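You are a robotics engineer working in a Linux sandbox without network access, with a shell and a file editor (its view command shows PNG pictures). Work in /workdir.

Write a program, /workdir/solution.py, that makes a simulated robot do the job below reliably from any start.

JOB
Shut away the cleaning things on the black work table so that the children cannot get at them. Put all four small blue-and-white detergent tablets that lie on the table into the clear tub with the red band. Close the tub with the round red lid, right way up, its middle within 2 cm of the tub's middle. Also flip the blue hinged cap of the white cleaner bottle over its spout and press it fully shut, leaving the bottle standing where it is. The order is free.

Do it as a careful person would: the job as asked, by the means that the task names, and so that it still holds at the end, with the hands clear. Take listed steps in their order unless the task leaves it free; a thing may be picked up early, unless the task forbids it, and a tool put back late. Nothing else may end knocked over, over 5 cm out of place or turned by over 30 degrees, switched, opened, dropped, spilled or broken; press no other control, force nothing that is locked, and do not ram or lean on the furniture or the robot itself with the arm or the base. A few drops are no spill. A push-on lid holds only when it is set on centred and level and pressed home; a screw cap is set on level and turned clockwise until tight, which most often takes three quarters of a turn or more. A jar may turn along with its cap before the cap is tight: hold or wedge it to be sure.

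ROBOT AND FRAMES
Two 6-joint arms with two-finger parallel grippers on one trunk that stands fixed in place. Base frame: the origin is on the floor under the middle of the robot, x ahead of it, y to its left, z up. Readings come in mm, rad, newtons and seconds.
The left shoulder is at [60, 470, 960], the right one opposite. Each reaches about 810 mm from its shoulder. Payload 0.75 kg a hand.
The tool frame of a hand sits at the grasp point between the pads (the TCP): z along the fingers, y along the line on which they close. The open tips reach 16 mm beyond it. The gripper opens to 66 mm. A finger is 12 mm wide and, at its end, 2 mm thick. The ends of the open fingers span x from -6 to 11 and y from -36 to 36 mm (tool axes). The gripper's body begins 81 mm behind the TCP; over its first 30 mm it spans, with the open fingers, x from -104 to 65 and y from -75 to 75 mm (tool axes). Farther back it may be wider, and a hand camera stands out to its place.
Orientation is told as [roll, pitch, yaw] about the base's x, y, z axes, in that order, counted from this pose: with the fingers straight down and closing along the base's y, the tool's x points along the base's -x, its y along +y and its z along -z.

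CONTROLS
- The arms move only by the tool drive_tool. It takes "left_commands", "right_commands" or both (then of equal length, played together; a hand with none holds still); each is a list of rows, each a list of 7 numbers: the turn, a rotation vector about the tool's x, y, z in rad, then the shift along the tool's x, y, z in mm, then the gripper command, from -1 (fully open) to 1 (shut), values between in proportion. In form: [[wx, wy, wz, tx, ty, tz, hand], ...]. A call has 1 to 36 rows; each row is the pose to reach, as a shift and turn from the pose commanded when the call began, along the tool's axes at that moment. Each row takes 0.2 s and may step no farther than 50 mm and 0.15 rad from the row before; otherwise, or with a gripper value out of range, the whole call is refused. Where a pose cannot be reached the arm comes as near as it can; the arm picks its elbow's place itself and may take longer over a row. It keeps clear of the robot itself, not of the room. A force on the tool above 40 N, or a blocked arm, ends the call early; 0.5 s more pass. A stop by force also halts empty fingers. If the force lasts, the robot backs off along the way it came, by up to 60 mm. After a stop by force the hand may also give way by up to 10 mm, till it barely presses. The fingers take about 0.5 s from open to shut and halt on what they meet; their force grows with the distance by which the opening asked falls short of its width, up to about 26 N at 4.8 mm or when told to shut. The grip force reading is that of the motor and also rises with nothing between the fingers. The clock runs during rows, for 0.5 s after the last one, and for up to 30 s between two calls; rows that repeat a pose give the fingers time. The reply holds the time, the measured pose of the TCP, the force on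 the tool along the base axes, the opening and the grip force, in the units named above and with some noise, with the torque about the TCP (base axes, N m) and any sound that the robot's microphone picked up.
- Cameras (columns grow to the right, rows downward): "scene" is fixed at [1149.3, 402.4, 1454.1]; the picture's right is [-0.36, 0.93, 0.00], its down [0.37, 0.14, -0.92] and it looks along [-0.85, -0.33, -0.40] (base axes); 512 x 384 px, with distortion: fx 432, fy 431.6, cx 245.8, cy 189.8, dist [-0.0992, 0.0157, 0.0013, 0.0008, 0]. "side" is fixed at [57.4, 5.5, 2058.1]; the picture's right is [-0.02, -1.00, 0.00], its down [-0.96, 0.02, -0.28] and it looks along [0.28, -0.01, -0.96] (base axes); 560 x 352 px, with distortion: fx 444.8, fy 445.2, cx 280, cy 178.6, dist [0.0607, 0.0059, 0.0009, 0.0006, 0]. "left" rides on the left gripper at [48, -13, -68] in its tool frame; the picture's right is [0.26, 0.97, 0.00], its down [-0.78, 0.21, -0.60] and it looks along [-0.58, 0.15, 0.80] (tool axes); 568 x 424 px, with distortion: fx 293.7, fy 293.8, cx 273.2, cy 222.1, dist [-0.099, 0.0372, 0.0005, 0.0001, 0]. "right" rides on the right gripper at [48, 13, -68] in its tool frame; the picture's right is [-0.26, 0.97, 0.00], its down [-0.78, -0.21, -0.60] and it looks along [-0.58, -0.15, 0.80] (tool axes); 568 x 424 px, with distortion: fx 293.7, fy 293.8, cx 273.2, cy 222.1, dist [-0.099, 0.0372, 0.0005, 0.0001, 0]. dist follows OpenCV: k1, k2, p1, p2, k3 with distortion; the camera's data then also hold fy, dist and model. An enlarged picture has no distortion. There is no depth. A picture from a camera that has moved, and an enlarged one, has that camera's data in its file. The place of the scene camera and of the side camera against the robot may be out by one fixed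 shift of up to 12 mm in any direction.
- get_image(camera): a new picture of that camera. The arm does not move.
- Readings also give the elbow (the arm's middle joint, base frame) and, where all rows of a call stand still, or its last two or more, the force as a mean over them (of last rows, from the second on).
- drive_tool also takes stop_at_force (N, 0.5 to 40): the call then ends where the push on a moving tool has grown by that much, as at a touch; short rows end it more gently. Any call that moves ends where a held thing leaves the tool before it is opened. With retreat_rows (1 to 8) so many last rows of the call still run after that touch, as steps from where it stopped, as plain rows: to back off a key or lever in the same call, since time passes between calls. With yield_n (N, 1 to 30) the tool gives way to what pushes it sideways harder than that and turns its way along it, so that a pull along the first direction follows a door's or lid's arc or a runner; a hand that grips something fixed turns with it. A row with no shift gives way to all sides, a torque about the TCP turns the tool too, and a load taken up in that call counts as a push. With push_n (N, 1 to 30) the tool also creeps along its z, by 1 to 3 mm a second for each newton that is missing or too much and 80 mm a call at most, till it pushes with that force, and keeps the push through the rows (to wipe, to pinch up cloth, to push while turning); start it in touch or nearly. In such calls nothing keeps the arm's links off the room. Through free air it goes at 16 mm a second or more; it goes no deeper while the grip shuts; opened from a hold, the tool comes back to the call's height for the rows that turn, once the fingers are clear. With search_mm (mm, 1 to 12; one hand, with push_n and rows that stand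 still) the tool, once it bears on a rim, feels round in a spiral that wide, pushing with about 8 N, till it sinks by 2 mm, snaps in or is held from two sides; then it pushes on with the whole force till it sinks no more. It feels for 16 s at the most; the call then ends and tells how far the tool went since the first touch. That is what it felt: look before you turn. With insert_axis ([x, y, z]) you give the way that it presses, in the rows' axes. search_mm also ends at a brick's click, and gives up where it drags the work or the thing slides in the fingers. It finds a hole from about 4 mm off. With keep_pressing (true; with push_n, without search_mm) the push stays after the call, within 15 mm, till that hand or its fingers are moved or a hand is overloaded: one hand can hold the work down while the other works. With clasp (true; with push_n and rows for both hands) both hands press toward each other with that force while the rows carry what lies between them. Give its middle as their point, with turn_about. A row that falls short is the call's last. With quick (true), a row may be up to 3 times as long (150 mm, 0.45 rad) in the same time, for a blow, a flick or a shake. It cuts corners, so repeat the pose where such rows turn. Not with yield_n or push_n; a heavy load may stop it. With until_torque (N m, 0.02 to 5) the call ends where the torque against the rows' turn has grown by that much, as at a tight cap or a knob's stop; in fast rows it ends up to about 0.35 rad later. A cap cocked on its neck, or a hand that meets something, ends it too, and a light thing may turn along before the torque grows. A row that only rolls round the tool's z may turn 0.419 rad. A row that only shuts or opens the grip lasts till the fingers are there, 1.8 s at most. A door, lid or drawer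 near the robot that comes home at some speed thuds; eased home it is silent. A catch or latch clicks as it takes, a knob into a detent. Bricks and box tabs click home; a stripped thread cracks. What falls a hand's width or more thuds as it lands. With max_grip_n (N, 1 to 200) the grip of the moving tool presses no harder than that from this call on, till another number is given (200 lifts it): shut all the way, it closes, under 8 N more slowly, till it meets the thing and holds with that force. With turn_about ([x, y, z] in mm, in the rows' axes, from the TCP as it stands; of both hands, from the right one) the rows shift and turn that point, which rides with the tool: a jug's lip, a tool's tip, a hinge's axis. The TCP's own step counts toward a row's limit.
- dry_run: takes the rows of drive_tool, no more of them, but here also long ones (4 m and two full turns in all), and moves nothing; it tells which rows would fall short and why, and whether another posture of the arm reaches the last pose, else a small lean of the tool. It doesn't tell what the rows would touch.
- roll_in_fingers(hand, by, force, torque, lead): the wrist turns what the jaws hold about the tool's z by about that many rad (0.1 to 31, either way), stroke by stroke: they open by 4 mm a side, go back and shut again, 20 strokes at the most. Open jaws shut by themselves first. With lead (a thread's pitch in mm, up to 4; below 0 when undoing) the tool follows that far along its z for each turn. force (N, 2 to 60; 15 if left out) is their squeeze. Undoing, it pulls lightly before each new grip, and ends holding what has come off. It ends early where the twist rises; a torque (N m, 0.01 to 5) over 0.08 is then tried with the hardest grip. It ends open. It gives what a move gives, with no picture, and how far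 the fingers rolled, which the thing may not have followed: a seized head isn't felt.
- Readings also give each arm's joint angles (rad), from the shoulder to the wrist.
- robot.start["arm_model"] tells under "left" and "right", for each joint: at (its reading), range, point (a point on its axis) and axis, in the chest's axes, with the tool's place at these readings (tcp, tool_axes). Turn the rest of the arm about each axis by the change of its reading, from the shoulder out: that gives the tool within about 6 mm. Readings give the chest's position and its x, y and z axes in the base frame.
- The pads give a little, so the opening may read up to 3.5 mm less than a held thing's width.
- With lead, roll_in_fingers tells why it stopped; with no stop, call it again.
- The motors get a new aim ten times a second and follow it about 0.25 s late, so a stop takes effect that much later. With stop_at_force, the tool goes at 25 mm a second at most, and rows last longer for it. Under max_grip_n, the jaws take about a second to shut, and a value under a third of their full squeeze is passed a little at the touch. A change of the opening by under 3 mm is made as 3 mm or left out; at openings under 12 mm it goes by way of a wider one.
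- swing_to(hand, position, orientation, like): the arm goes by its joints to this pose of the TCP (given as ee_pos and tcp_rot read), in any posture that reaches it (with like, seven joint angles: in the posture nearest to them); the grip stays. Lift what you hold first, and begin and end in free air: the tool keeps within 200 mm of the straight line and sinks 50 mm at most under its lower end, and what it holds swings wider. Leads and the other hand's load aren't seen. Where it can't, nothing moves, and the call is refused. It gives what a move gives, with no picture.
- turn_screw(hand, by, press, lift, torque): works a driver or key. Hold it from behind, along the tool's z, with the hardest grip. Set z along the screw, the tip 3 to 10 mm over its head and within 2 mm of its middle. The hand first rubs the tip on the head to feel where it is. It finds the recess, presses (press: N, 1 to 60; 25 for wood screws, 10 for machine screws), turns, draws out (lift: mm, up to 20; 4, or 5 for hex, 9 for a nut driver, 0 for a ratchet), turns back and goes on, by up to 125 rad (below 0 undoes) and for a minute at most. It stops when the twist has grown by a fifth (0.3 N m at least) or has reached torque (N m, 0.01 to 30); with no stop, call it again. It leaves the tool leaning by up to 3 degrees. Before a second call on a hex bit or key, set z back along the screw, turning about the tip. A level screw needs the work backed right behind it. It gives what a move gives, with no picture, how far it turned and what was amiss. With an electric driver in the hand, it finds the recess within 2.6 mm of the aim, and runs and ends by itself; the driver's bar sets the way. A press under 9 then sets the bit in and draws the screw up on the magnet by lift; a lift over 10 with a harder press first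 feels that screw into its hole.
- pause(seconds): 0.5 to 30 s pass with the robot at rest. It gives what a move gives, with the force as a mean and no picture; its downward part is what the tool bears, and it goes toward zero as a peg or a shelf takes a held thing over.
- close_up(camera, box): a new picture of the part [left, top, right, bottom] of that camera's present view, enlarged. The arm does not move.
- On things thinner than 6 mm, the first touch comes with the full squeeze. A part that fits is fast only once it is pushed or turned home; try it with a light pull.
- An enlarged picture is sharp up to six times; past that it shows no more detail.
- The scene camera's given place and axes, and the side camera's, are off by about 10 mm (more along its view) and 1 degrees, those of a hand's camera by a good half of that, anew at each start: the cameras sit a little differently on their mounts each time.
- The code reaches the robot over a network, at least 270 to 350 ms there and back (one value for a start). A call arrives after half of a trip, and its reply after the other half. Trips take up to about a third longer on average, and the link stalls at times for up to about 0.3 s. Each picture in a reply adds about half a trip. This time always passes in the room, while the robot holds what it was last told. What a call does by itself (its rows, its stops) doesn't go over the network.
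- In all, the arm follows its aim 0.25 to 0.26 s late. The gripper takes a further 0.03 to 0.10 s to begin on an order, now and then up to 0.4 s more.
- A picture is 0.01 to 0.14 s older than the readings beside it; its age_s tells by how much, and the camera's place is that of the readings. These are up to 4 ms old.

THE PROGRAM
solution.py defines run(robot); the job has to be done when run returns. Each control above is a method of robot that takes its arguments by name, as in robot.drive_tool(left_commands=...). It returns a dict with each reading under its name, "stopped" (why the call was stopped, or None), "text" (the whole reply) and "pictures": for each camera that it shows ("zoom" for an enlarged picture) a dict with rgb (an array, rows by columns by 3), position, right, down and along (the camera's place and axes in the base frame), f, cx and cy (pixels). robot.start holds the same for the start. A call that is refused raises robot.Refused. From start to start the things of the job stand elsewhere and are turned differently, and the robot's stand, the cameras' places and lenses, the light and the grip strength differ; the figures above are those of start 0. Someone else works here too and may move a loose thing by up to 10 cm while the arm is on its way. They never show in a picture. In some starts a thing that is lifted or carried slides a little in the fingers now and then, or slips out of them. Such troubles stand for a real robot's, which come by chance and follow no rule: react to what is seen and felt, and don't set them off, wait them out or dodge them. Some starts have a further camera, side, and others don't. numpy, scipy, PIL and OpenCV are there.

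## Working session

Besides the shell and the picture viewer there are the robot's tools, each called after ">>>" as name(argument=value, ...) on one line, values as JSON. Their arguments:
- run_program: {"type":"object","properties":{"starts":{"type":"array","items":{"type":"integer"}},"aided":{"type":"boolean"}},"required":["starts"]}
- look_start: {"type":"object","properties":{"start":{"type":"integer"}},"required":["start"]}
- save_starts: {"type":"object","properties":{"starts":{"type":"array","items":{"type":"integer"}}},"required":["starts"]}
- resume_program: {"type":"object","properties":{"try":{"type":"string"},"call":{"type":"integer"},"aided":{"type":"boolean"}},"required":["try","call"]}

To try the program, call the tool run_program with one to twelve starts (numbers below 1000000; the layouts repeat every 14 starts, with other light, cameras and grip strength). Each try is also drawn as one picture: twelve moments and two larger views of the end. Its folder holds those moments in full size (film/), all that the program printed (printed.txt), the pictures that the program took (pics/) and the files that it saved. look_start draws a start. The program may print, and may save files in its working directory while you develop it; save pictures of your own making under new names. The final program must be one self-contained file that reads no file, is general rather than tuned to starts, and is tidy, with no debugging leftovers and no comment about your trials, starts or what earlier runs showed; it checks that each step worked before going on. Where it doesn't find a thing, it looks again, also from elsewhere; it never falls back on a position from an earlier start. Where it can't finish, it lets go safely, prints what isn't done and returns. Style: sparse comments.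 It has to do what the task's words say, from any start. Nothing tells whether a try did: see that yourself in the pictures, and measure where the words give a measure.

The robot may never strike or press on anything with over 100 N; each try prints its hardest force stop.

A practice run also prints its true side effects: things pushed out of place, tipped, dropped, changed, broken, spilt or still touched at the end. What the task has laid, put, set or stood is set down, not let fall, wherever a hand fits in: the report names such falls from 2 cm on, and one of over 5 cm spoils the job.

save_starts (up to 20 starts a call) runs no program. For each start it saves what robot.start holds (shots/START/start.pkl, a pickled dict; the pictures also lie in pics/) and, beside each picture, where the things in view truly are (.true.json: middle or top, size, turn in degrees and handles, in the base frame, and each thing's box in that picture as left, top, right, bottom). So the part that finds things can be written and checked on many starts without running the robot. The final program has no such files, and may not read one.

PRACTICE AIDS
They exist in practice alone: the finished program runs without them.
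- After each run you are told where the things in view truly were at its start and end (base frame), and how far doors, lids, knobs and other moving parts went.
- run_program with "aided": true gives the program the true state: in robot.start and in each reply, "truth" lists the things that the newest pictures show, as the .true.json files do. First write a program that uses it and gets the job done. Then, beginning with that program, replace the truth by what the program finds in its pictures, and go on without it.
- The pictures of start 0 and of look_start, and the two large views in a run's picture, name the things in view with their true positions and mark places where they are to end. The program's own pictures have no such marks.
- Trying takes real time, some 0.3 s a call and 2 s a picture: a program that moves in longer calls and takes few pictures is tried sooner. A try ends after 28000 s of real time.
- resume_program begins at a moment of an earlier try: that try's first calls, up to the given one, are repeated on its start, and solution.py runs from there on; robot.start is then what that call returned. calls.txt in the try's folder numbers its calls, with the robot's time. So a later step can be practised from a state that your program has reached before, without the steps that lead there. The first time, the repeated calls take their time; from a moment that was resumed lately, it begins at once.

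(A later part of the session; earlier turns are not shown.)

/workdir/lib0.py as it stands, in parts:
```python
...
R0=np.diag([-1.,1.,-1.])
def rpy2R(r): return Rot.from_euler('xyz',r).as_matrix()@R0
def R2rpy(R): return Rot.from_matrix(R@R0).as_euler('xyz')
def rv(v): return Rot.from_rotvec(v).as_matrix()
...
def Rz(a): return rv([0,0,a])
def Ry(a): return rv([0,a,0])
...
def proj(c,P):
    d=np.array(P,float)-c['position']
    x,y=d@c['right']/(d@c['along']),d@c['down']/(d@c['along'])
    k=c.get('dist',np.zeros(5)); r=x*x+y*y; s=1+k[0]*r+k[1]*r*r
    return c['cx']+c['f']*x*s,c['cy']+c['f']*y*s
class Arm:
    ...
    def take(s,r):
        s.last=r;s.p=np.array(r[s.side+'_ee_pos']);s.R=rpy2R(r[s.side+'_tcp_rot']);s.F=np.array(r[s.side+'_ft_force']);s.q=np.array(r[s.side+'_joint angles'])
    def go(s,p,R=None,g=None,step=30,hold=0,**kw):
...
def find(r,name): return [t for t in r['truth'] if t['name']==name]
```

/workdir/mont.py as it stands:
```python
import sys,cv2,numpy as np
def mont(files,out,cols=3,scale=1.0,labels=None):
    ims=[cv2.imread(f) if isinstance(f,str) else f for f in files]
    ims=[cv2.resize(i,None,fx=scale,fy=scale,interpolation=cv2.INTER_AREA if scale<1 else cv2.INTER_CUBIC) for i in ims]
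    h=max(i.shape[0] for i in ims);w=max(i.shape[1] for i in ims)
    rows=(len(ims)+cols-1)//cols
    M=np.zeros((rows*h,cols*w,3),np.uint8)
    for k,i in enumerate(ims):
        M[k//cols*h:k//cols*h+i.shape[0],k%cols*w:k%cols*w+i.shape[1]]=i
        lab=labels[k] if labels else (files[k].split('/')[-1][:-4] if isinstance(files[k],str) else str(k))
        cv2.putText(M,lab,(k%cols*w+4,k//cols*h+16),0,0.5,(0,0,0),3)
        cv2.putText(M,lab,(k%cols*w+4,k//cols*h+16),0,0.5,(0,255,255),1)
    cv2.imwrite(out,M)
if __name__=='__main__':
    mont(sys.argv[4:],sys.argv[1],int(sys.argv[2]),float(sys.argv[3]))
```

View /workdir/v/a.png

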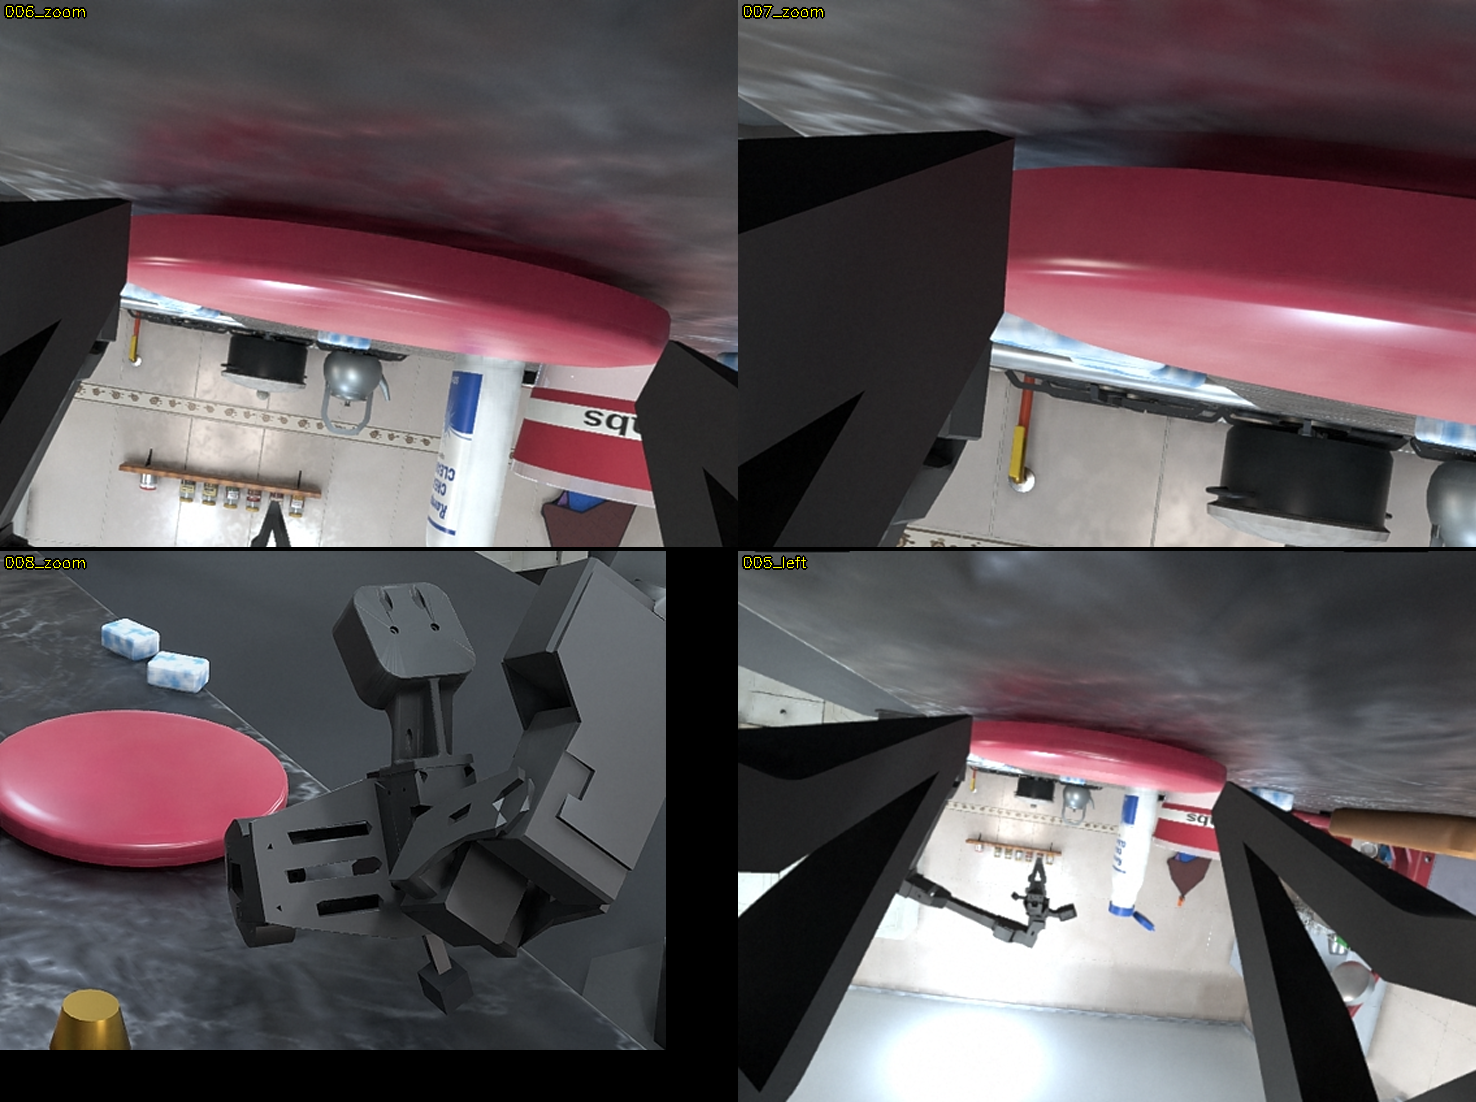

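```bash
cd /workdir; python3 -c "
import cv2,numpy as np
a=cv2.imread('runs/004_start5/pics/006_zoom.png');b=cv2.imread('runs/004_start5/pics/007_zoom.png')
f=lambda i:np.clip((i/255.)**.5*330,0,255).astype(np.uint8)
A=cv2.resize(f(a)[100:320,60:560],None,fx=2.4,fy=2.4,interpolation=cv2.INTER_CUBIC)
B=cv2.resize(f(b)[40:260,168:568],None,fx=3,fy=3,interpolation=cv2.INTER_CUBIC)
cv2.imwrite('v/a.png',np.vstack([A,B])[::-1,::-1])
"; cat runs/004_start5/pics/006_zoom.json
```

```text
{"position": [309.3, 502.0, 958.4], "right": [0.9683, 0.1206, -0.2187], "down": [0.1991, 0.1559, 0.9675], "along": [0.1509, -0.9804, 0.127], "f": 610.9, "cx": 297.9, "cy": 357.6, "age_s": 0.111}
```

View /workdir/v/a.png

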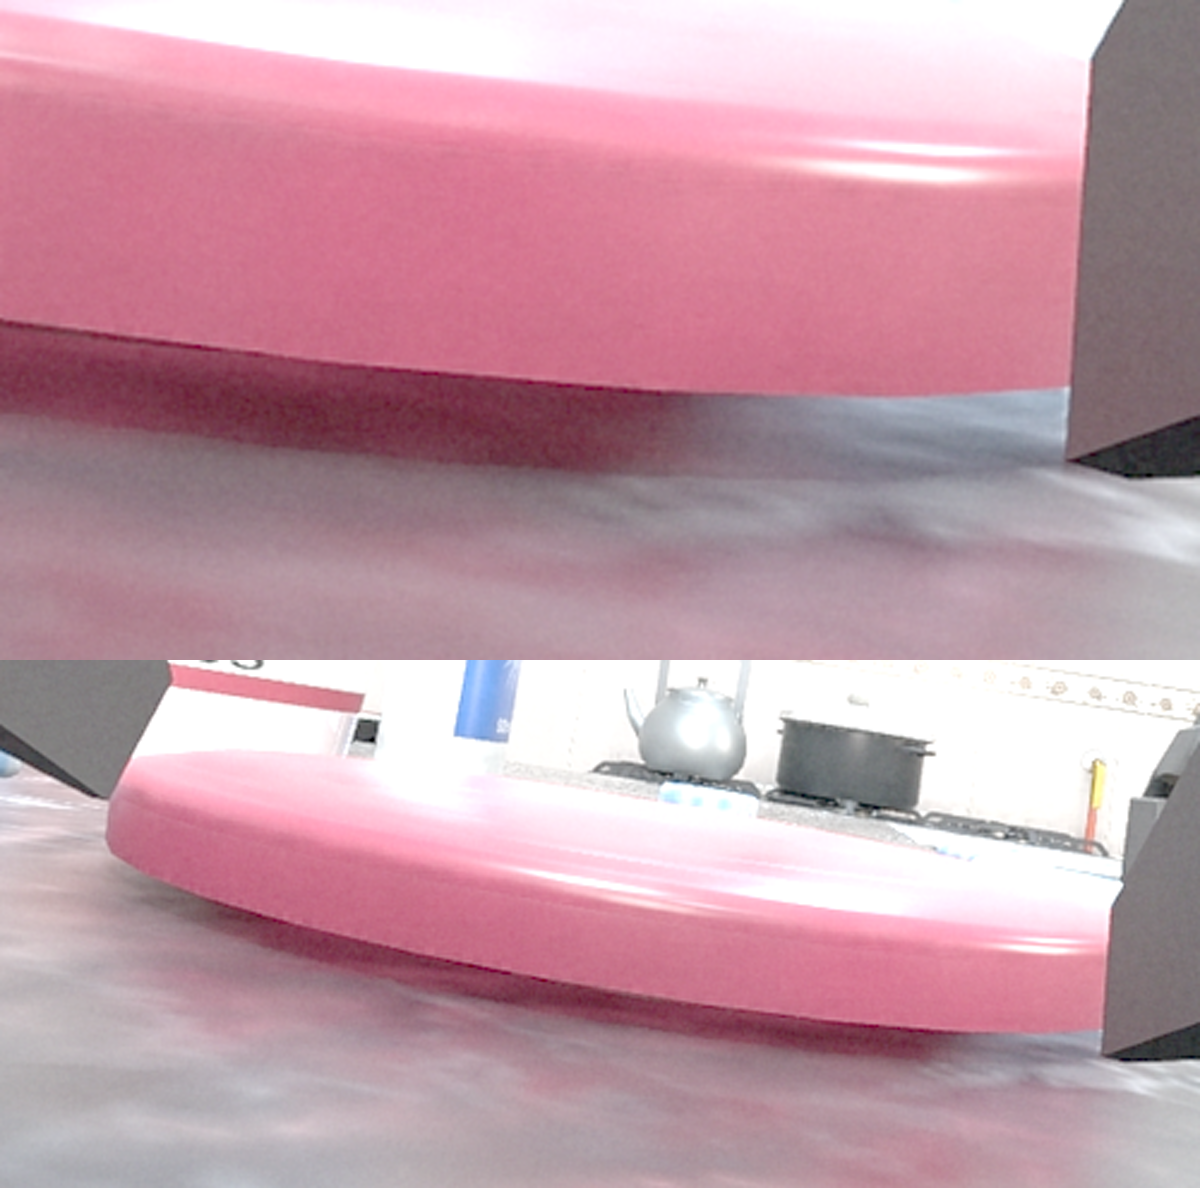

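```bash
cd /workdir; cat > err0.py <<'E'
from lib0 import *
import json
from scipy.optimize import least_squares
for s in range(20):
    d=pickle.load(open(f'shots/{s}/start.pkl','rb'))
    for cam in ('left','side','scene'):
        c=d['pictures'][cam]
        T=[t for t in json.load(open(f'shots/{s}/pics/000_{cam}.true.json'))['things'] if 'box' in t and t['name'] in('sour cherry','detergent tablet')]
        e=[np.array([(t['box'][0]+t['box'][2])/2,(t['box'][1]+t['box'][3])/2])-proj(c,t['centre']) for t in T]
        print(s,cam,len(e),np.round(np.mean(e,0)/c['f']/D,1) if e else '',end=' | ')
    c=d['pictures']['left'];R=rpy2R(d['left_tcp_rot']);print((R.T@(c['position']-d['left_ee_pos'])).round(1),(R.T@c['along']).round(3),c['f'],c['rgb'].shape)
E
python3 err0.py; python3 mont.py v/a.png 4 0.7 $(for i in 1 2 3 4 5 6 7 8 9 10 11 12; do echo shots/$i/pics/000_left.png; done)
```

```text
0 left 4 [0.3 0.1] | 0 side 8 [-0.   0.6] | 0 scene 6 [ 0.2 -0.5] | [ 48.9 -11.9 -67.5] [-0.578  0.153  0.802] 293.7 (424, 568, 3)
1 left 0  | 1 side 5 [ 1.3 -0.5] | 1 scene 6 [ 0.8 -0. ] | [ 48.6 -12.2 -67.4] [-0.578  0.154  0.802] 293.7 (424, 568, 3)
2 left 4 [ 2.8 -1.2] | 2 side 8 [-0.5  0.1] | 2 scene 7 [-0.7 -1.1] | [ 47.5 -14.2 -67.7] [-0.577  0.152  0.803] 293.7 (424, 568, 3)
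3 left 4 [-3.3  0.3] | 3 side 8 [-0.4  0.3] | 3 scene 8 [ 0.3 -0.5] | [ 47.  -14.  -67.5] [-0.578  0.154  0.802] 293.7 (424, 568, 3)
4 left 4 [ 0.4 -2.4] | 4 side 8 [ 0.7 -0.6] | 4 scene 6 [ 0.5 -0.5] | [ 48.5 -11.5 -67.3] [-0.576  0.153  0.803] 293.7 (424, 568, 3)
5 left 4 [ 2.5 -1.3] | 5 side 4 [-0.4 -0. ] | 5 scene 8 [-0.7 -0.1] | [ 46.3 -13.  -67.6] [-0.577  0.153  0.802] 293.7 (424, 568, 3)
6 left 5 [-0.8 -3.8] | 6 side 8 [ 0.  -0.2] | 6 scene 5 [-0.5 -0.4] | [ 48.  -13.4 -67.4] [-0.578  0.152  0.802] 293.7 (424, 568, 3)
7 left 4 [-2.6 -2.6] | 7 side 8 [-0.1 -0.3] | 7 scene 4 [-0.8  0.5] | [ 46.8 -11.3 -67.3] [-0.577  0.151  0.803] 293.7 (424, 568, 3)
8 left 4 [-1.9 -0.8] | 8 side 8 [ 1.  -0.2] | 8 scene 7 [1.  1.6] | [ 47.1 -12.  -67.8] [-0.577  0.152  0.802] 293.7 (424, 568, 3)
9 left 4 [-1.7  0.6] | 9 side 8 [ 0.7 -0.2] | 9 scene 8 [ 0.5 -0.7] | [ 47.8 -11.6 -67.6] [-0.578  0.153  0.802] 293.7 (424, 568, 3)
10 left 5 [ 1.5 -0.5] | 10 side 8 [ 0.6 -0. ] | 10 scene 8 [-1.5  0.7] | [ 46.8 -13.6 -67.8] [-0.577  0.15   0.803] 293.7 (424, 568, 3)
11 left 5 [ 0.6 -2.7] | 11 side 8 [0.1 0.2] | 11 scene 8 [ 0.2 -0.2] | [ 48.4 -14.  -67.7] [-0.577  0.154  0.803] 293.7 (424, 568, 3)
12 left 4 [-0.2 -2.8] | 12 side 8 [ 0.  -0.3] | 12 scene 8 [1.1 0.4] | [ 48.2 -12.3 -67.7] [-0.577  0.153  0.802] 293.7 (424, 568, 3)
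13 left 4 [-4.1 -0.5] | 13 side 8 [0.2 0.9] | 13 scene 4 [-0.4  0.5] | [ 46.5 -12.5 -67.4] [-0.576  0.154  0.803] 293.7 (424, 568, 3)
14 left 4 [-0.7  0.1] | 14 side 8 [ 0.  -0.3] | 14 scene 8 [ 0.5 -0.2] | [ 48.5 -12.4 -67.5] [-0.576  0.153  0.803] 293.7 (424, 568, 3)
15 left 1 [ 1.3 -0.8] | 15 side 6 [0.6 0. ] | 15 scene 5 [ 1.7 -1. ] | [ 48.2 -13.7 -67.4] [-0.578  0.151  0.802] 293.7 (424, 568, 3)
16 left 4 [ 3.1 -0. ] | 16 side 8 [-0.5  0.8] | 16 scene 8 [-0.2 -0.6] | [ 46.4 -12.4 -67.7] [-0.575  0.153  0.804] 293.7 (424, 568, 3)
17 left 4 [-1.5 -0.1] | 17 side 4 [0.3 0.7] | 17 scene 8 [ 0.7 -0.6] | [ 47.5 -11.8 -67.5] [-0.577  0.153  0.802] 293.7 (424, 568, 3)
18 left 4 [ 1.7 -1.4] | 18 side 8 [-0.3 -0.7] | 18 scene 6 [ 0.2 -0.5] | [ 47.6 -13.9 -67.5] [-0.576  0.151  0.803] 293.7 (424, 568, 3)
19 left 4 [ 3.1 -0.5] | 19 side 8 [ 0.4 -0.6] | 19 scene 4 [-0.2  0.7] | [ 46.3 -12.3 -67.4] [-0.578  0.152  0.802] 293.7 (424, 568, 3)
```

View /workdir/v/a.png

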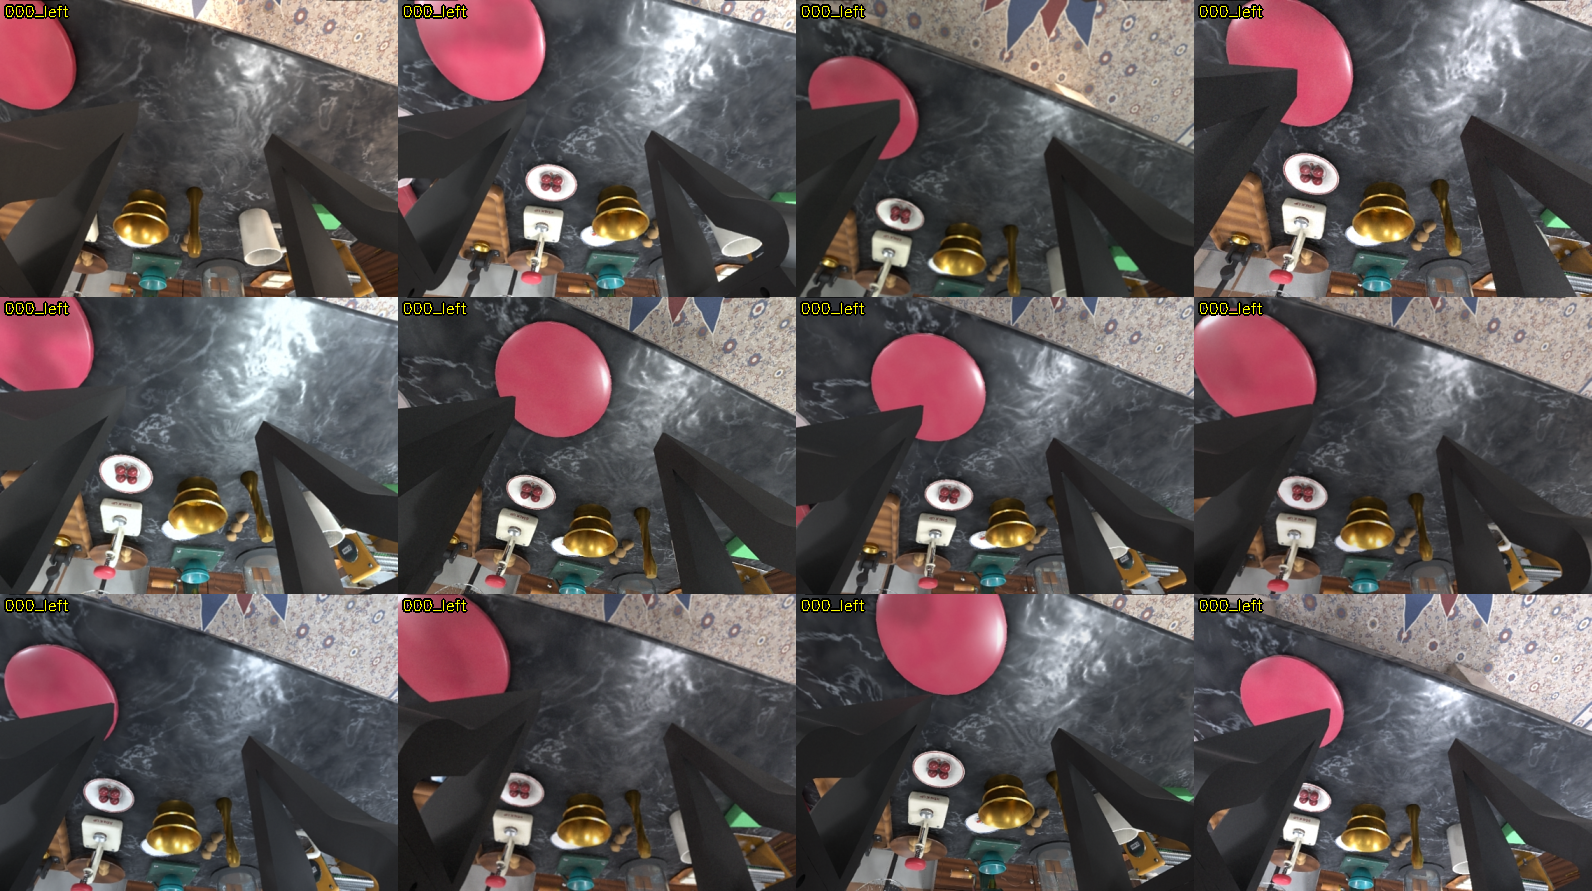

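```bash
cd /workdir; cat >> lib0.py <<'E'
def fk(side,q):
    s=-1 if side=='left' else 1
    A=Rz(s*q[0]);B=A@Ry(q[1]);C=B@Ry(q[3]);T=C@Rz(s*q[4])@Ry(q[5])@Rz(s*q[6])
    S=np.array([60,-470*s,960.]);E=S+B@[59.55,0,300];W=E+C@[0,0,300]
    return W+T@[0,0,199.8],T
def ik(side,p,R,flip=1):
    s=-1 if side=='left' else 1
    W=np.array(p)-R@[0,0,199.8]-[60,-470*s,960.]
    a=np.arctan2(W[1],W[0]);r=np.hypot(W[0],W[1]);d=np.hypot(r,W[2]);L1=np.hypot(59.55,300);L2=300
    if d>L1+L2: return None,d
    b=np.arctan2(r,W[2])-np.arccos((L1**2+d*d-L2**2)/(2*L1*d))
    e=np.pi-np.arccos((L1**2+L2**2-d*d)/(2*L1*L2));o=np.arctan2(59.55,300)
    M=(Rz(a)@Ry(b+e)).T@R
    q6=flip*np.arccos(np.clip(M[2,2],-1,1));q5=np.arctan2(flip*M[1,2],flip*M[0,2]);q7=np.arctan2(flip*M[2,1],-flip*M[2,0])
    return np.array([s*a,b-o,0,e+o,s*q5,q6,s*q7]),d
def pose(az,tilt,roll): return Rz(az*D)@Ry(-tilt*D)@R0@Rz(roll*D)
def pack(r):
    o=dict(r);o['pictures']={k:dict(v) for k,v in r['pictures'].items()};return o
E
cat > t.py <<'E'
from lib0 import *
print(fk('left',[0.25,-0.265,0,1.709,-0.003,1.689,-1.314])[0], ik('left',[329.6,401.6,1103.6],rpy2R([0.009,0,-1.564])))
for e in (215,315):
  for yc in (0,60,120,200):
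    for phi in (30,45,60):
      for roll in (90,-90):
        R=pose(-phi,85,roll);p=np.array([e+30,yc,940])-R[:,2]*85
        q,d=ik('left',p,R)
        if roll==90: print(e,yc,phi,roll,q.round(2),round(d),R[:,1].round(1))
E
python3 t.py
```

```text
[ 329.70527272  401.74725158 1103.26976154] (array([ 0.25010929, -0.26514876,  0.        ,  1.70802784, -0.00230312,
        1.69000861, -1.31417457]), np.float64(440.8129692763828))
215 0 30 90 [ 1.75  0.39  0.    2.17 -1.81  1.31  1.  ] 334 [ 0.1 -0.   1. ]
215 0 45 90 [ 1.63  0.27  0.    2.41 -2.21  1.19  1.21] 270 [ 0.1 -0.1  1. ]
215 0 60 90 [ 1.38  0.19  0.    2.56 -2.77  1.12  1.43] 228 [ 0.  -0.1  1. ]
215 60 30 90 [ 1.79  0.28  0.    2.4  -1.8   1.36  1.11] 275 [ 0.1 -0.   1. ]
215 60 45 90 [ 1.65  0.16  0.    2.63 -2.23  1.26  1.29] 210 [ 0.1 -0.1  1. ]
215 60 60 90 [ 1.31  0.09  0.    2.77 -2.86  1.21  1.49] 170 [ 0.  -0.1  1. ]
215 120 30 90 [ 1.85  0.17  0.    2.61 -1.76  1.4   1.21] 217 [ 0.1 -0.   1. ]
215 120 45 90 [ 1.67  0.06  0.    2.84 -2.22  1.33  1.38] 150 [ 0.1 -0.1  1. ]
215 120 60 90 [ 1.18 -0.    0.    2.96 -3.01  1.31  1.55] 113 [ 0.  -0.1  1. ]
215 200 30 90 [ 2.01  0.05  0.    2.87 -1.63  1.47  1.34] 142 [ 0.1 -0.   1. ]
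215 200 45 90 [ 1.79 -0.06  0.    3.1  -2.12  1.43  1.48] 71 [ 0.1 -0.1  1. ]
215 200 60 90 [ 0.51 -0.09  0.    3.17  2.6   1.43  1.6 ] 50 [ 0.  -0.1  1. ]
315 0 30 90 [ 1.45  0.38  0.    2.18 -2.09  1.16  1.07] 331 [ 0.1 -0.   1. ]
315 0 45 90 [ 1.27  0.29  0.    2.37 -2.58  1.06  1.32] 282 [ 0.1 -0.1  1. ]
315 0 60 90 [1.   0.26 0.   2.43 3.09 1.03 1.59] 266 [ 0.  -0.1  1. ]
315 60 30 90 [ 1.43  0.27  0.    2.41 -2.15  1.21  1.19] 271 [ 0.1 -0.   1. ]
315 60 45 90 [ 1.19  0.19  0.    2.57 -2.7   1.14  1.41] 226 [ 0.1 -0.1  1. ]
315 60 60 90 [0.85 0.17 0.   2.6  2.93 1.13 1.65] 218 [ 0.  -0.1  1. ]
315 120 30 90 [ 1.38  0.16  0.    2.62 -2.22  1.26  1.29] 212 [ 0.1 -0.   1. ]
315 120 45 90 [ 1.06  0.1   0.    2.76 -2.85  1.21  1.49] 172 [ 0.1 -0.1  1. ]
315 120 60 90 [0.63 0.11 0.   2.74 2.7  1.22 1.7 ] 177 [ 0.  -0.1  1. ]
315 200 30 90 [ 1.27  0.03  0.    2.89 -2.37  1.33  1.42] 134 [ 0.1 -0.   1. ]
315 200 45 90 [ 0.69 -0.01  0.    2.98  3.04  1.31  1.59] 109 [ 0.1 -0.1  1. ]
315 200 60 90 [0.17 0.05 0.   2.85 2.23 1.34 1.76] 145 [ 0.  -0.1  1. ]
```

```bash
cd /workdir; cat lib0.py > solution.py; cat >> solution.py <<'E'
def run(robot):
    import builtins
    rng=np.random.default_rng(1)
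    log=[pack(robot.start)]
    b=np.array(find(robot.start,'cream cleaner flip lid')[0]['centre'])
    for side,n in(('left',26),('right',12)):
        A=Arm(robot,side);sg=1 if side=='left' else -1
        def snap():
            r=robot.pause(seconds=0.5);A.take(r)
            g=robot.get_image(camera=side)
            o=pack(r);o['pictures']=pack(g)['pictures'];o['truth']=g['truth'];o['side']=side;o['cmd']=(A.cp,A.cR);log.append(o)
        k=0
        while k<n:
            p=np.array([rng.uniform(230,560),rng.uniform(60,480) if sg>0 else rng.uniform(-480,-180),rng.uniform(1050,1250)])
            az=np.arctan2(p[1]-470*sg,p[0]-60)/D
            R=pose(az+rng.uniform(-20,20),rng.uniform(-15,35),sg*rng.uniform(-30,80))
            q,d=ik(side,p,R)
            if q is None or d>590 or d<250 or q[5]>2.1 or q[5]<0.5 or np.hypot(*(p-b)[:2])<200: continue
            k+=1
            A.go(p,R,step=45);snap()
            if k%6==0:
                A.go(p+[25,25,25],R@rv([.1,.1,.1]));A.go(p,R);snap()
                A.go(p-[25,25,25],R@rv([-.1,-.1,-.1]));A.go(p,R);snap()
        A.go([300,470*sg,1158],R0);snap()
        if side=='left':
            for p,R in (([250,200,1100],pose(-35,70,90)),([230,150,1000],pose(-35,80,90)),([400,200,1080],pose(-40,80,90)),([400,200,1080],pose(-40,60,90))):
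                q,d=ik(side,p,R,-1)
                try:
                    r=robot.swing_to(hand=side,position=p,orientation=list(map(float,R2rpy(R))),like=list(map(float,q)))
                    A.take(r);A.cp=np.array(p,float);A.cR=R
                    print('swing',q.round(2),A.q,A.p,r['time']);snap()
                except robot.Refused as e: print('refused',e)
            r=robot.swing_to(hand=side,position=[300,470,1158],orientation=[0,0,0],like=[0,-.337,0,1.583,0,1.9,0])
    pickle.dump(log,open('log.pkl','wb'))
E
```

```text
(no output)
```

>>> run_program(starts=[12,6], aided=true)

```text
start 12: the program ran to its end; ended at 268 s after 181 calls; force stops 0; side effects: none; picture: runs/005_start12/film.png
truly, at the start (base frame, mm): detergent tablet middle [346.0, 118.0, 936.0], turned -16.0 degrees; detergent tub middle [597.0, 101.0, 966.0], turned 5.0 degrees; detergent tablet middle [345.0, 24.0, 936.0], turned -141.0 degrees; detergent tablet middle [620.0, 215.0, 936.0], turned -156.0 degrees; detergent tablet middle [383.0, -94.0, 936.0], turned 93.0 degrees; red tub lid middle [434.0, 346.0, 937.0], turned 81.0 degrees; cream cleaner flip lid middle [580.0, -70.0, 1142.0], turned to 150.0 degrees (shut 0.0, open 150.0); brass pestle middle [625.0, 635.0, 998.0], turned -90.0 degrees; sour cherry middle [643.0, 401.0, 942.0], turned -90.0 degrees; sour cherry middle [643.0, 378.0, 942.0], turned -90.0 degrees; saucer middle [655.0, 390.0, 937.0], turned -90.0 degrees; sour cherry middle [666.0, 401.0, 942.0], turned -90.0 degrees; side plate middle [670.0, -455.0, 937.0], turned -90.0 degrees; sour cherry middle [666.0, 378.0, 942.0], turned -90.0 degrees; brass mortar middle [690.0, 540.0, 964.0], turned -90.0 degrees
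truly, at the end (base frame, mm): detergent tablet middle [346.0, 118.0, 936.0], turned -16.0 degrees; detergent tub middle [597.0, 101.0, 966.0], turned 5.0 degrees; detergent tablet middle [345.0, 24.0, 936.0], turned -141.0 degrees; detergent tablet middle [620.0, 215.0, 936.0], turned -156.0 degrees; detergent tablet middle [383.0, -94.0, 936.0], turned 93.0 degrees; red tub lid middle [434.0, 346.0, 937.0], turned 81.0 degrees; cream cleaner flip lid middle [580.0, -70.0, 1142.0], turned to 150.0 degrees (shut 0.0, open 150.0); brass pestle middle [625.0, 635.0, 998.0], turned -90.0 degrees; sour cherry middle [643.0, 401.0, 942.0], turned -90.0 degrees; sour cherry middle [643.0, 378.0, 942.0], turned -90.0 degrees; side plate middle [670.0, -455.0, 937.0], turned -90.0 degrees; saucer middle [655.0, 390.0, 937.0], turned -90.0 degrees; sour cherry middle [666.0, 401.0, 942.0], turned -90.0 degrees; sour cherry middle [666.0, 378.0, 942.0], turned -90.0 degrees; brass mortar middle [690.0, 540.0, 964.0], turned -90.0 degrees
truly, parts that move: cream cleaner flip lid turns from 0 (shut) to 150 (open) degrees: 150 at the start, 150 to 150 on the way, 150 at the end; cherry stoner plunger slides from 0 (shut) to 22 (open) mm: -0 at the start, -0 to -0 on the way, -0 at the end
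 183.8
right cmd [ 325.1 -450.7 1198.2] err [ 1.6 -0.9 -7.4] [0.  1.5 0.3] F [ 1.8 -1.4 -4.8] open 66.0 None [] t 192.5
right cmd [ 371.7 -274.4 1081.3] err [-0.5 -2.9 -1.1] [-0.4 -0.5 -0.4] F [-12.3  -6.9  -9. ] open 66.0 None [] t 196.4
right cmd [ 301.4 -355.6 1142.6] err [ 3.1  4.2 -4.2] [-0.8  0.9  0.1] F [9.3 6.7 9. ] open 66.0 None [] t 199.9
right cmd [ 502.7 -461.4 1068.6] err [-4.9  1.5 -0.6] [-0.3  0.7 -0.1] F [-12.3   1.3  -6.1] open 66.0 None [] t 203.9
right cmd [ 273.6 -364.  1117.8] err [ 5.1 -0.2 -1.4] [-0.2  0.1  0.1] F [10.   4.   6.9] open 66.0 None [] t 208.0
right cmd [ 535.8 -293.3 1073.3] err [-3.2 -0.1 -0.2] [-0.1  0.2  0.7] F [-20.4  -7.4 -11. ] open 66.0 None [] t 212.3
right cmd [ 560.8 -268.3 1098.3] err [-11.9 -13.5 -12.8] [ 1.4 -3.4  3.2] F [-12.4  -5.3  -5.1] open 66.0 None [] t 215.8
right cmd [ 535.8 -293.3 1073.3] err [ -5.3 -10.3 -28.7] [ 0.6 -1.5  3. ] F [20.7  8.4  6.7] open 66.0 None [] t 217.2
right cmd [ 510.8 -318.3 1048.3] err [ -3.2 -11.2 -28.4] [ 0.9 -1.7  3.1] F [16.3  5.9  3.7] open 66.0 None [] t 220.4
right cmd [ 535.8 -293.3 1073.3] err [-10.6 -15.2 -15.5] [ 1.7 -3.7  3.3] F [-16.6  -7.1  -7.2] open 66.0 None [] t 221.8
right cmd [ 438.5 -295.1 1056.4] err [ -5.7 -17.  -29.2] [ 1.  -2.4  3.1] F [14.5  5.3  3. ] open 66.0 None [] t 228.2
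right cmd [ 451.2 -272.1 1082.7] err [-11.  -20.6 -19.9] [ 1.2 -4.   3.3] F [-16.   -7.6  -8.2] open 66.0 None [] t 232.6
right cmd [ 321.5 -314.9 1161.5] err [ -8.4 -25.9 -32. ] [ 1.  -2.7  3.2] F [10.3  4.4  7.8] open 66.0 None [] t 236.3
right cmd [ 434.7 -405.  1129.9] err [-10.4 -19.9 -24.4] [ 1.3 -3.   3.4] F [-11.3   0.3  -7.6] open 66.0 None [] t 240.0
right cmd [ 251.5 -464.3 1092.3] err [  1.9 -29.1 -36.5] [ 1.8 -3.8  3.1] F [ 7.1 -3.1  4.8] open 66.0 None [] t 246.0
right cmd [ 294.9 -407.  1148.8] err [ -9.4 -28.9 -34.6] [ 1.8 -3.9  2.5] F [-7.1 -0.8 -8.8] open 66.0 None [] t 251.7
right cmd [ 319.9 -382.  1173.8] err [-12.2 -27.8 -32. ] [ 1.7 -3.9  3.2] F [ -6.9  -3.7 -10.4] open 66.0 None [] t 255.2
right cmd [ 294.9 -407.  1148.8] err [ -5.  -27.3 -33.7] [ 1.  -2.9  3.2] F [9.3 1.8 8. ] open 66.0 None [] t 256.6
right cmd [ 269.9 -432.  1123.8] err [ -2.2 -29.1 -35.3] [ 1.7 -3.3  3. ] F [ 9.8 -0.3  6.9] open 66.0 None [] t 259.9
right cmd [ 294.9 -407.  1148.8] err [ -9.6 -29.9 -34. ] [ 1.7 -3.7  3.1] F [-6.  -1.6 -9.5] open 66.0 None [] t 261.2
right cmd [ 300. -470. 1158.] err [ -6.3 -27.  -34.5] [ 1.7 -4.   3.8] F [-9.2  2.4 -9.7] open 66.0 None [] t 265.3

start 6: the program ran to its end; ended at 263 s after 181 calls; force stops 0; side effects: none; picture: runs/005_start6/film.png
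truly, at the start (base frame, mm): detergent tablet middle [345.0, 175.0, 936.0], turned -29.0 degrees; detergent tub middle [520.0, 140.0, 966.0], turned -90.0 degrees; detergent tablet middle [415.0, 172.0, 936.0], turned -77.0 degrees; detergent tablet middle [542.0, 251.0, 936.0], turned -111.0 degrees; detergent tablet middle [376.0, -145.0, 936.0], turned -2.0 degrees; red tub lid middle [372.0, 424.0, 937.0], turned 18.0 degrees; cream cleaner flip lid middle [530.0, -20.0, 1142.0], turned to 150.0 degrees (shut 0.0, open 150.0); sour cherry middle [593.0, 451.0, 942.0], turned -90.0 degrees; sour cherry middle [593.0, 428.0, 942.0], turned -90.0 degrees; saucer middle [605.0, 440.0, 937.0], turned -90.0 degrees; sour cherry middle [616.0, 451.0, 942.0], turned -90.0 degrees; sour cherry middle [616.0, 428.0, 942.0], turned -90.0 degrees; brass pestle middle [575.0, 685.0, 998.0], turned -90.0 degrees; side plate middle [620.0, -405.0, 937.0], turned -90.0 degrees; brass mortar middle [640.0, 590.0, 964.0], turned -90.0 degrees; cherry stoner plunger middle [730.0, 430.0, 1071.0], slid to -0.0 (shut 0.0, open 22.0)
truly, at the end (base frame, mm): detergent tablet middle [345.0, 175.0, 936.0], turned -29.0 degrees; detergent tub middle [520.0, 140.0, 966.0], turned -90.0 degrees; detergent tablet middle [415.0, 172.0, 936.0], turned -77.0 degrees; detergent tablet middle [542.0, 251.0, 936.0], turned -111.0 degrees; detergent tablet middle [376.0, -145.0, 936.0], turned -2.0 degrees; red tub lid middle [372.0, 424.0, 937.0], turned 18.0 degrees; cream cleaner flip lid middle [530.0, -20.0, 1142.0], turned to 150.0 degrees (shut 0.0, open 150.0); sour cherry middle [593.0, 451.0, 942.0], turned -90.0 degrees; sour cherry middle [593.0, 428.0, 942.0], turned -90.0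 degrees; saucer middle [605.0, 440.0, 937.0], turned -90.0 degrees; sour cherry middle [616.0, 451.0, 942.0], turned -90.0 degrees; sour cherry middle [616.0, 428.0, 942.0], turned -90.0 degrees; side plate middle [620.0, -405.0, 937.0], turned -90.0 degrees; brass pestle middle [575.0, 685.0, 998.0], turned -90.0 degrees; brass mortar middle [640.0, 590.0, 964.0], turned -90.0 degrees; cherry stoner plunger middle [730.0, 430.0, 1071.0], slid to -0.0 (shut 0.0, open 22.0)
truly, parts that move: cream cleaner flip lid turns from 0 (shut) to 150 (open) degrees: 150 at the start, 150 to 150 on the way, 150 at the end; cherry stoner plunger slides from 0 (shut) to 22 (open) mm: -0 at the start, -0 to -0 on the way, -0 at the end
d [ 325.1 -450.7 1198.2] err [ 0.5 -3.  -8.7] [-0.2  1.8  0.3] F [ 0.6 -0.6 -6.7] open 65.9 None [] t 189.9
right cmd [ 371.7 -274.4 1081.3] err [-1.6 -2.2 -2.3] [-0.3 -0.4 -0.4] F [-13.4  -9.   -9.6] open 65.9 None [] t 193.9
right cmd [ 301.4 -355.6 1142.6] err [ 2.5  5.1 -1.1] [-0.9  0.7  0. ] F [ 9.8  6.1 10.5] open 65.9 None [] t 197.3
right cmd [ 502.7 -461.4 1068.6] err [-5.5 -1.7 -1.7] [-0.4  1.1  0. ] F [-13.7   0.9  -6.2] open 65.9 None [] t 201.3
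right cmd [ 273.6 -364.  1117.8] err [ 1.1 -0.6 -0.9] [-0.2 -0.   0.1] F [10.5  3.5  8.7] open 65.9 None [] t 205.3
right cmd [ 535.8 -293.3 1073.3] err [-2.3  0.9 -0.3] [-0.4  0.3  0.7] F [-21.5  -7.6 -12.4] open 65.9 None [] t 209.6
right cmd [ 560.8 -268.3 1098.3] err [-11.3 -14.  -11.8] [ 1.4 -4.   3.1] F [-17.3  -7.9  -8.1] open 65.9 None [] t 212.8
right cmd [ 535.8 -293.3 1073.3] err [ -6.1 -11.9 -30.4] [ 0.6 -1.1  3. ] F [21.1  7.5  6.8] open 65.9 None [] t 214.2
right cmd [ 510.8 -318.3 1048.3] err [ -5.2 -12.5 -29. ] [ 0.7 -1.9  2.9] F [17.3  6.8  4.3] open 65.9 None [] t 217.4
right cmd [ 535.8 -293.3 1073.3] err [-11.2 -15.  -15.2] [ 1.6 -3.3  3.1] F [-18.3  -7.9  -9.5] open 65.9 None [] t 218.9
right cmd [ 438.5 -295.1 1056.4] err [ -6.7 -16.3 -27.5] [ 1.1 -2.5  2.9] F [15.1  6.   4.3] open 65.9 None [] t 225.2
right cmd [ 451.2 -272.1 1082.7] err [-12.4 -18.7 -19.4] [ 1.2 -3.7  3.2] F [-17.2  -8.8 -10.6] open 65.9 None [] t 229.6
right cmd [ 321.5 -314.9 1161.5] err [ -9.3 -20.9 -32.1] [ 1.1 -3.   3.1] F [10.1  4.   9.7] open 65.9 None [] t 233.2
right cmd [ 434.7 -405.  1129.9] err [-11.3 -16.7 -26.9] [ 1.3 -3.   3.3] F [-12.6  -0.1  -7.1] open 65.9 None [] t 236.9
right cmd [ 251.5 -464.3 1092.3] err [  1.2 -27.5 -35.7] [ 1.5 -3.9  3.2] F [ 7.5 -2.5  6.3] open 65.9 None [] t 242.6
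right cmd [ 294.9 -407.  1148.8] err [ -9.9 -25.3 -34.9] [ 1.7 -3.5  2.5] F [ -7.1  -1.2 -11. ] open 65.9 None [] t 248.2
right cmd [ 319.9 -382.  1173.8] err [-13.7 -25.  -32.6] [ 1.9 -3.6  3. ] F [ -7.6  -5.5 -11.2] open 65.9 None [] t 251.4
right cmd [ 294.9 -407.  1148.8] err [ -5.4 -24.7 -32.8] [ 1.  -3.1  3.3] F [9.1 3.1 9. ] open 65.9 None [] t 252.7
right cmd [ 269.9 -432.  1123.8] err [ -3.1 -26.6 -33.8] [ 1.2 -3.5  3.2] F [ 8.5 -1.1  7.8] open 65.9 None [] t 255.9
right cmd [ 294.9 -407.  1148.8] err [-10.  -27.9 -34.4] [ 1.8 -3.6  3.1] F [ -7.6  -2.2 -11.2] open 65.9 None [] t 257.2
right cmd [ 300. -470. 1158.] err [ -7.2 -24.7 -36.3] [ 1.6 -3.8  3.5] F [ -8.6   2.  -11.6] open 65.9 None [] t 261.3
```

```bash
cd /workdir; ls runs/005_start12 runs/005_start6; grep -E "swing|refused" runs/005_start12/printed.txt; head -46 runs/005_start12/printed.txt | cut -c1-130
```

```text
runs/005_start12:
calls.txt
film
film.png
log.pkl
pics
printed.txt
solution.py

runs/005_start6:
calls.txt
film
film.png
log.pkl
pics
printed.txt
solution.py
swing [ 1.35 -0.62  0.    2.43  1.83 -0.72  3.11] [ 1.351 -0.597  0.     2.424 -1.306  0.731 -0.037] [ 251.9  199.5 1093.9] 167.5
swing [ 1.53 -0.14  0.    2.59  1.15 -1.03 -2.2 ] [ 1.527 -0.147  0.     2.592  1.15  -1.025 -2.199] [ 229.9  149.7 1000.5] 173.3
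swing [ 0.65 -0.27  0.    2.36 -0.14 -0.35 -1.45] [ 0.654 -0.239  0.     2.379 -0.134 -0.353 -1.457] [ 399.   198.5 1061. ] 177.7
swing [ 0.65 -0.28  0.    2.14 -2.98 -0.24  1.39] [ 0.653 -0.253  0.     2.155 -2.978 -0.246  1.388] [ 399.5  199.8 1059.3] 183.8
left cmd [ 398.9  459.2 1078.8] err [-4.   2.2  3.1] [0.1 0.3 0. ] F [-7.4  0.5 -1.9] open 66.0 None [] t 1.3
left cmd [ 503.1  231.9 1159.9] err [-0.4  3.  -1. ] [0.3 0.2 0.7] F [-20.3   9.9 -16.8] open 66.0 None [] t 6.4
left cmd [ 338.8  391.1 1110.6] err [ 5.4 -3.3 -5.2] [ 0.2  0.7 -0.4] F [14.9 -5.4  5.8] open 66.0 None [] t 11.2
left cmd [ 297.1  170.2 1200.1] err [ 0.5  1.5 -1.8] [ 0.6 -0.2  0.7] F [-10.2  14.1 -17.4] open 66.0 None [] t 17.2
left cmd [ 243.1  282.  1141.9] err [ 2.  -4.1 -3.3] [ 1.3  0.2 -0.3] F [ 5.5 -7.4 10.1] open 66.0 None [] t 20.9
left cmd [ 278.8  404.2 1186.7] err [-2.9 -1.3 -0.1] [-0.2 -0.4 -0.7] F [-10.9   1.9 -13.3] open 66.0 None [] t 25.7
left cmd [ 303.8  429.2 1211.7] err [-13.3 -11.8 -11.6] [-0.9 -3.9  2.6] F [-10.9   0.9 -14.9] open 66.0 None [] t 28.8
left cmd [ 278.8  404.2 1186.7] err [ -4.6 -11.5 -13.7] [-0.3 -2.8  2.6] F [11.4 -2.9 12.1] open 66.0 None [] t 30.1
left cmd [ 253.8  379.2 1161.7] err [ -3.2 -14.6 -14. ] [-0.6 -3.   2.5] F [ 8.4 -4.5 10.2] open 66.0 None [] t 33.3
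left cmd [ 278.8  404.2 1186.7] err [-11.1 -12.2 -13.5] [-0.9 -4.2  2.5] F [ -9.7   2.3 -12.7] open 66.0 None [] t 34.6
left cmd [ 293.1   94.3 1221. ] err [ 1.6 -8.4 -9.7] [ 0.2 -3.2  2.4] F [ -6.9  14.1 -12.3] open 66.0 None [] t 38.9
left cmd [ 320.4   63.  1179.1] err [ 4.3 -9.4 -7. ] [ 0.3 -4.   2.2] F [ -8.8  16.3 -12.2] open 66.0 None [] t 42.2
left cmd [ 502.9  431.9 1182.1] err [-12.8  -2.7   0.7] [-0.9 -3.4  2.5] F [-15.8   0.3 -14. ] open 66.0 None [] t 47.2
left cmd [ 265.   325.9 1126.1] err [  1.8 -16.4 -13.9] [-0.5 -3.4  2.8] F [ 8.8 -6.7  5.8] open 66.0 None [] t 51.3
left cmd [ 423.6  412.7 1195.3] err [-12.6  -6.7  -4. ] [-0.6 -3.7  2.5] F [-12.7   2.3 -14. ] open 66.0 None [] t 55.1
left cmd [ 266.2  145.4 1106.8] err [ 6.6 -9.3 -9.1] [-0.2 -3.7  3.2] F [-8.5 13.8 -7.5] open 66.0 None [] t 60.0
left cmd [ 291.2  170.4 1131.8] err [  3.9 -12.1  -9.2] [-0.6 -4.1  2.9] F [-10.3  15.  -12.9] open 66.0 None [] t 63.1
left cmd [ 266.2  145.4 1106.8] err [ 10.5 -17.2 -19.4] [ 1.2 -2.9  2.4] F [ 10.  -16.5   7.8] open 66.0 None [] t 64.5
left cmd [ 241.2  120.4 1081.8] err [ 13.4 -17.6 -21.5] [ 1.3 -2.9  2.3] F [  8.5 -17.3   7.1] open 66.0 None [] t 67.7
left cmd [ 266.2  145.4 1106.8] err [  6.7 -14.4 -10.7] [-0.3 -4.2  2.5] F [ -8.8  14.4 -10.5] open 66.0 None [] t 69.0
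left cmd [ 457.6  270.1 1065.4] err [ 3.4 -6.7 -0. ] [-0.6 -3.6  2.2] F [-20.    9.5 -11. ] open 66.0 None [] t 74.7
left cmd [ 397.   389.7 1109. ] err [ -0.3 -11.9 -10.9] [-0.4 -2.2  2. ] F [13.4 -4.9  8.3] open 66.0 None [] t 78.3
left cmd [ 292.   224.8 1096.4] err [ 5.6 -9.8 -9.9] [-0.4 -3.8  2.9] F [-7.4 10.6 -9.8] open 66.0 None [] t 84.8
left cmd [ 436.3  351.3 1154.3] err [-7.4 -5.9 -1.2] [-0.8 -3.6  2.4] F [-15.3   3.8 -13.6] open 66.0 None [] t 88.7
left cmd [ 296.4  475.1 1201.7] err [ -8.1 -12.9 -12.8] [-0.7 -3.4  1.9] F [ 9.5 -1.6  8.6] open 66.0 None [] t 94.1
left cmd [ 355.9  271.6 1053.3] err [ 4.9 -8.9  0.4] [-0.6 -3.9  2.7] F [1.1 0.1 7.3] open 66.0 None [] t 98.2
left cmd [ 380.9  296.6 1078.3] err [-1.2 -9.5 -5.8] [-0.6 -3.9  2.9] F [-10.4   4.2  -7.8] open 66.0 None [] t 101.6
left cmd [ 355.9  271.6 1053.3] err [  6.8 -10.9 -10.2] [ 0.3 -2.4  2.7] F [12.2 -7.4  4.2] open 66.0 None [] t 103.0
left cmd [ 330.9  246.6 1028.3] err [  8.9 -10.9  -5.6] [-0.7 -3.3  3.2] F [ 3.2 -5.1  5.6] open 66.0 None [] t 106.2
left cmd [ 355.9  271.6 1053.3] err [  3.  -10.7 -18.1] [ 0.6 -2.8  2.5] F [ 2.2 -1.8 -9.5] open 66.0 None [] t 107.5
left cmd [ 349.7  379.5 1055.3] err [ -1.9 -11.9  -7.7] [-1.2 -3.8  2.7] F [-10.9   3.4  -8.3] open 66.0 None [] t 111.3
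left cmd [ 272.1  153.5 1162.4] err [  2.2  -8.3 -13.4] [-0.  -3.4  3.1] F [-7.2 10.2 -8.7] open 66.0 None [] t 115.9
left cmd [ 514.2  367.6 1170.4] err [-8.5 -1.8  0.8] [-0.6 -3.7  2.3] F [-15.4   3.  -12.6] open 66.0 None [] t 121.1
left cmd [ 254.8  464.4 1158. ] err [ -4.1 -16.2 -13.9] [-1.2 -3.9  2.5] F [ 8.2 -3.5  7.8] open 66.0 None [] t 125.4
left cmd [ 280.9  274.3 1078.8] err [  1.3  -8.7 -10.6] [-0.1 -3.7  2.4] F [-7.9  8.8 -6.5] open 66.0 None [] t 129.2
left cmd [ 245.2  133.4 1088.4] err [  9.5 -11.1 -12.4] [ 0.2 -3.8  3.1] F [-6.1 13.6 -5.6] open 66.0 None [] t 135.7
left cmd [ 270.2  158.4 1113.4] err [  4.  -14.2 -10.9] [-0.7 -3.9  2.6] F [ -9.3  12.9 -11.3] open 66.0 None [] t 138.9
left cmd [ 245.2  133.4 1088.4] err [ 12.8 -17.8 -21.2] [ 1.4 -3.2  2.5] F [  8.9 -15.1   6.6] open 66.0 None [] t 140.2
left cmd [ 220.2  108.4 1063.4] err [ 15.7 -18.7 -22.5] [ 1.6 -3.3  2.4] F [  7.5 -16.7   5.2] open 66.0 None [] t 143.3
left cmd [ 245.2  133.4 1088.4] err [  7.8 -15.6 -14. ] [-0.4 -3.8  2.6] F [-7.  12.3 -8.6] open 66.0 None [] t 144.6
left cmd [ 544.9  394.5 1184.3] err [-10.8  -2.3   3.9] [-0.6 -3.5  2.1] F [-17.3   4.4 -14.1] open 66.0 None [] t 152.7
left cmd [ 269.   211.3 1068.7] err [ 10.6 -13.9  -6.6] [-1.2 -4.8  3.1] F [ 0.3 -0.4  2.9] open 66.0 None [] t 158.2
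left cmd [ 300.  470. 1158.] err [ -8.1 -13.3 -19.1] [-0.6 -2.6  2.4] F [ 2.  -0.8 -9.2] open 66.0 None [] t 163.1
swing [ 1.35 -0.62  0.    2.43  1.83 -0.72  3.11] [ 1.351 -0.597  0.     2.424 -1.306  0.731 -0.037] [ 251.9  199.5 1093.9] 167.5
swing [ 1.53 -0.14  0.    2.59  1.15 -1.03 -2.2 ] [ 1.527 -0.147  0.     2.592  1.15  -1.025 -2.199] [ 229.9  149.7 1000.5] 173.3
swing [ 0.65 -0.27  0.    2.36 -0.14 -0.35 -1.45] [ 0.654 -0.239  0.     2.379 -0.134 -0.353 -1.457] [ 399.   198.5 1061. ] 177.7
```

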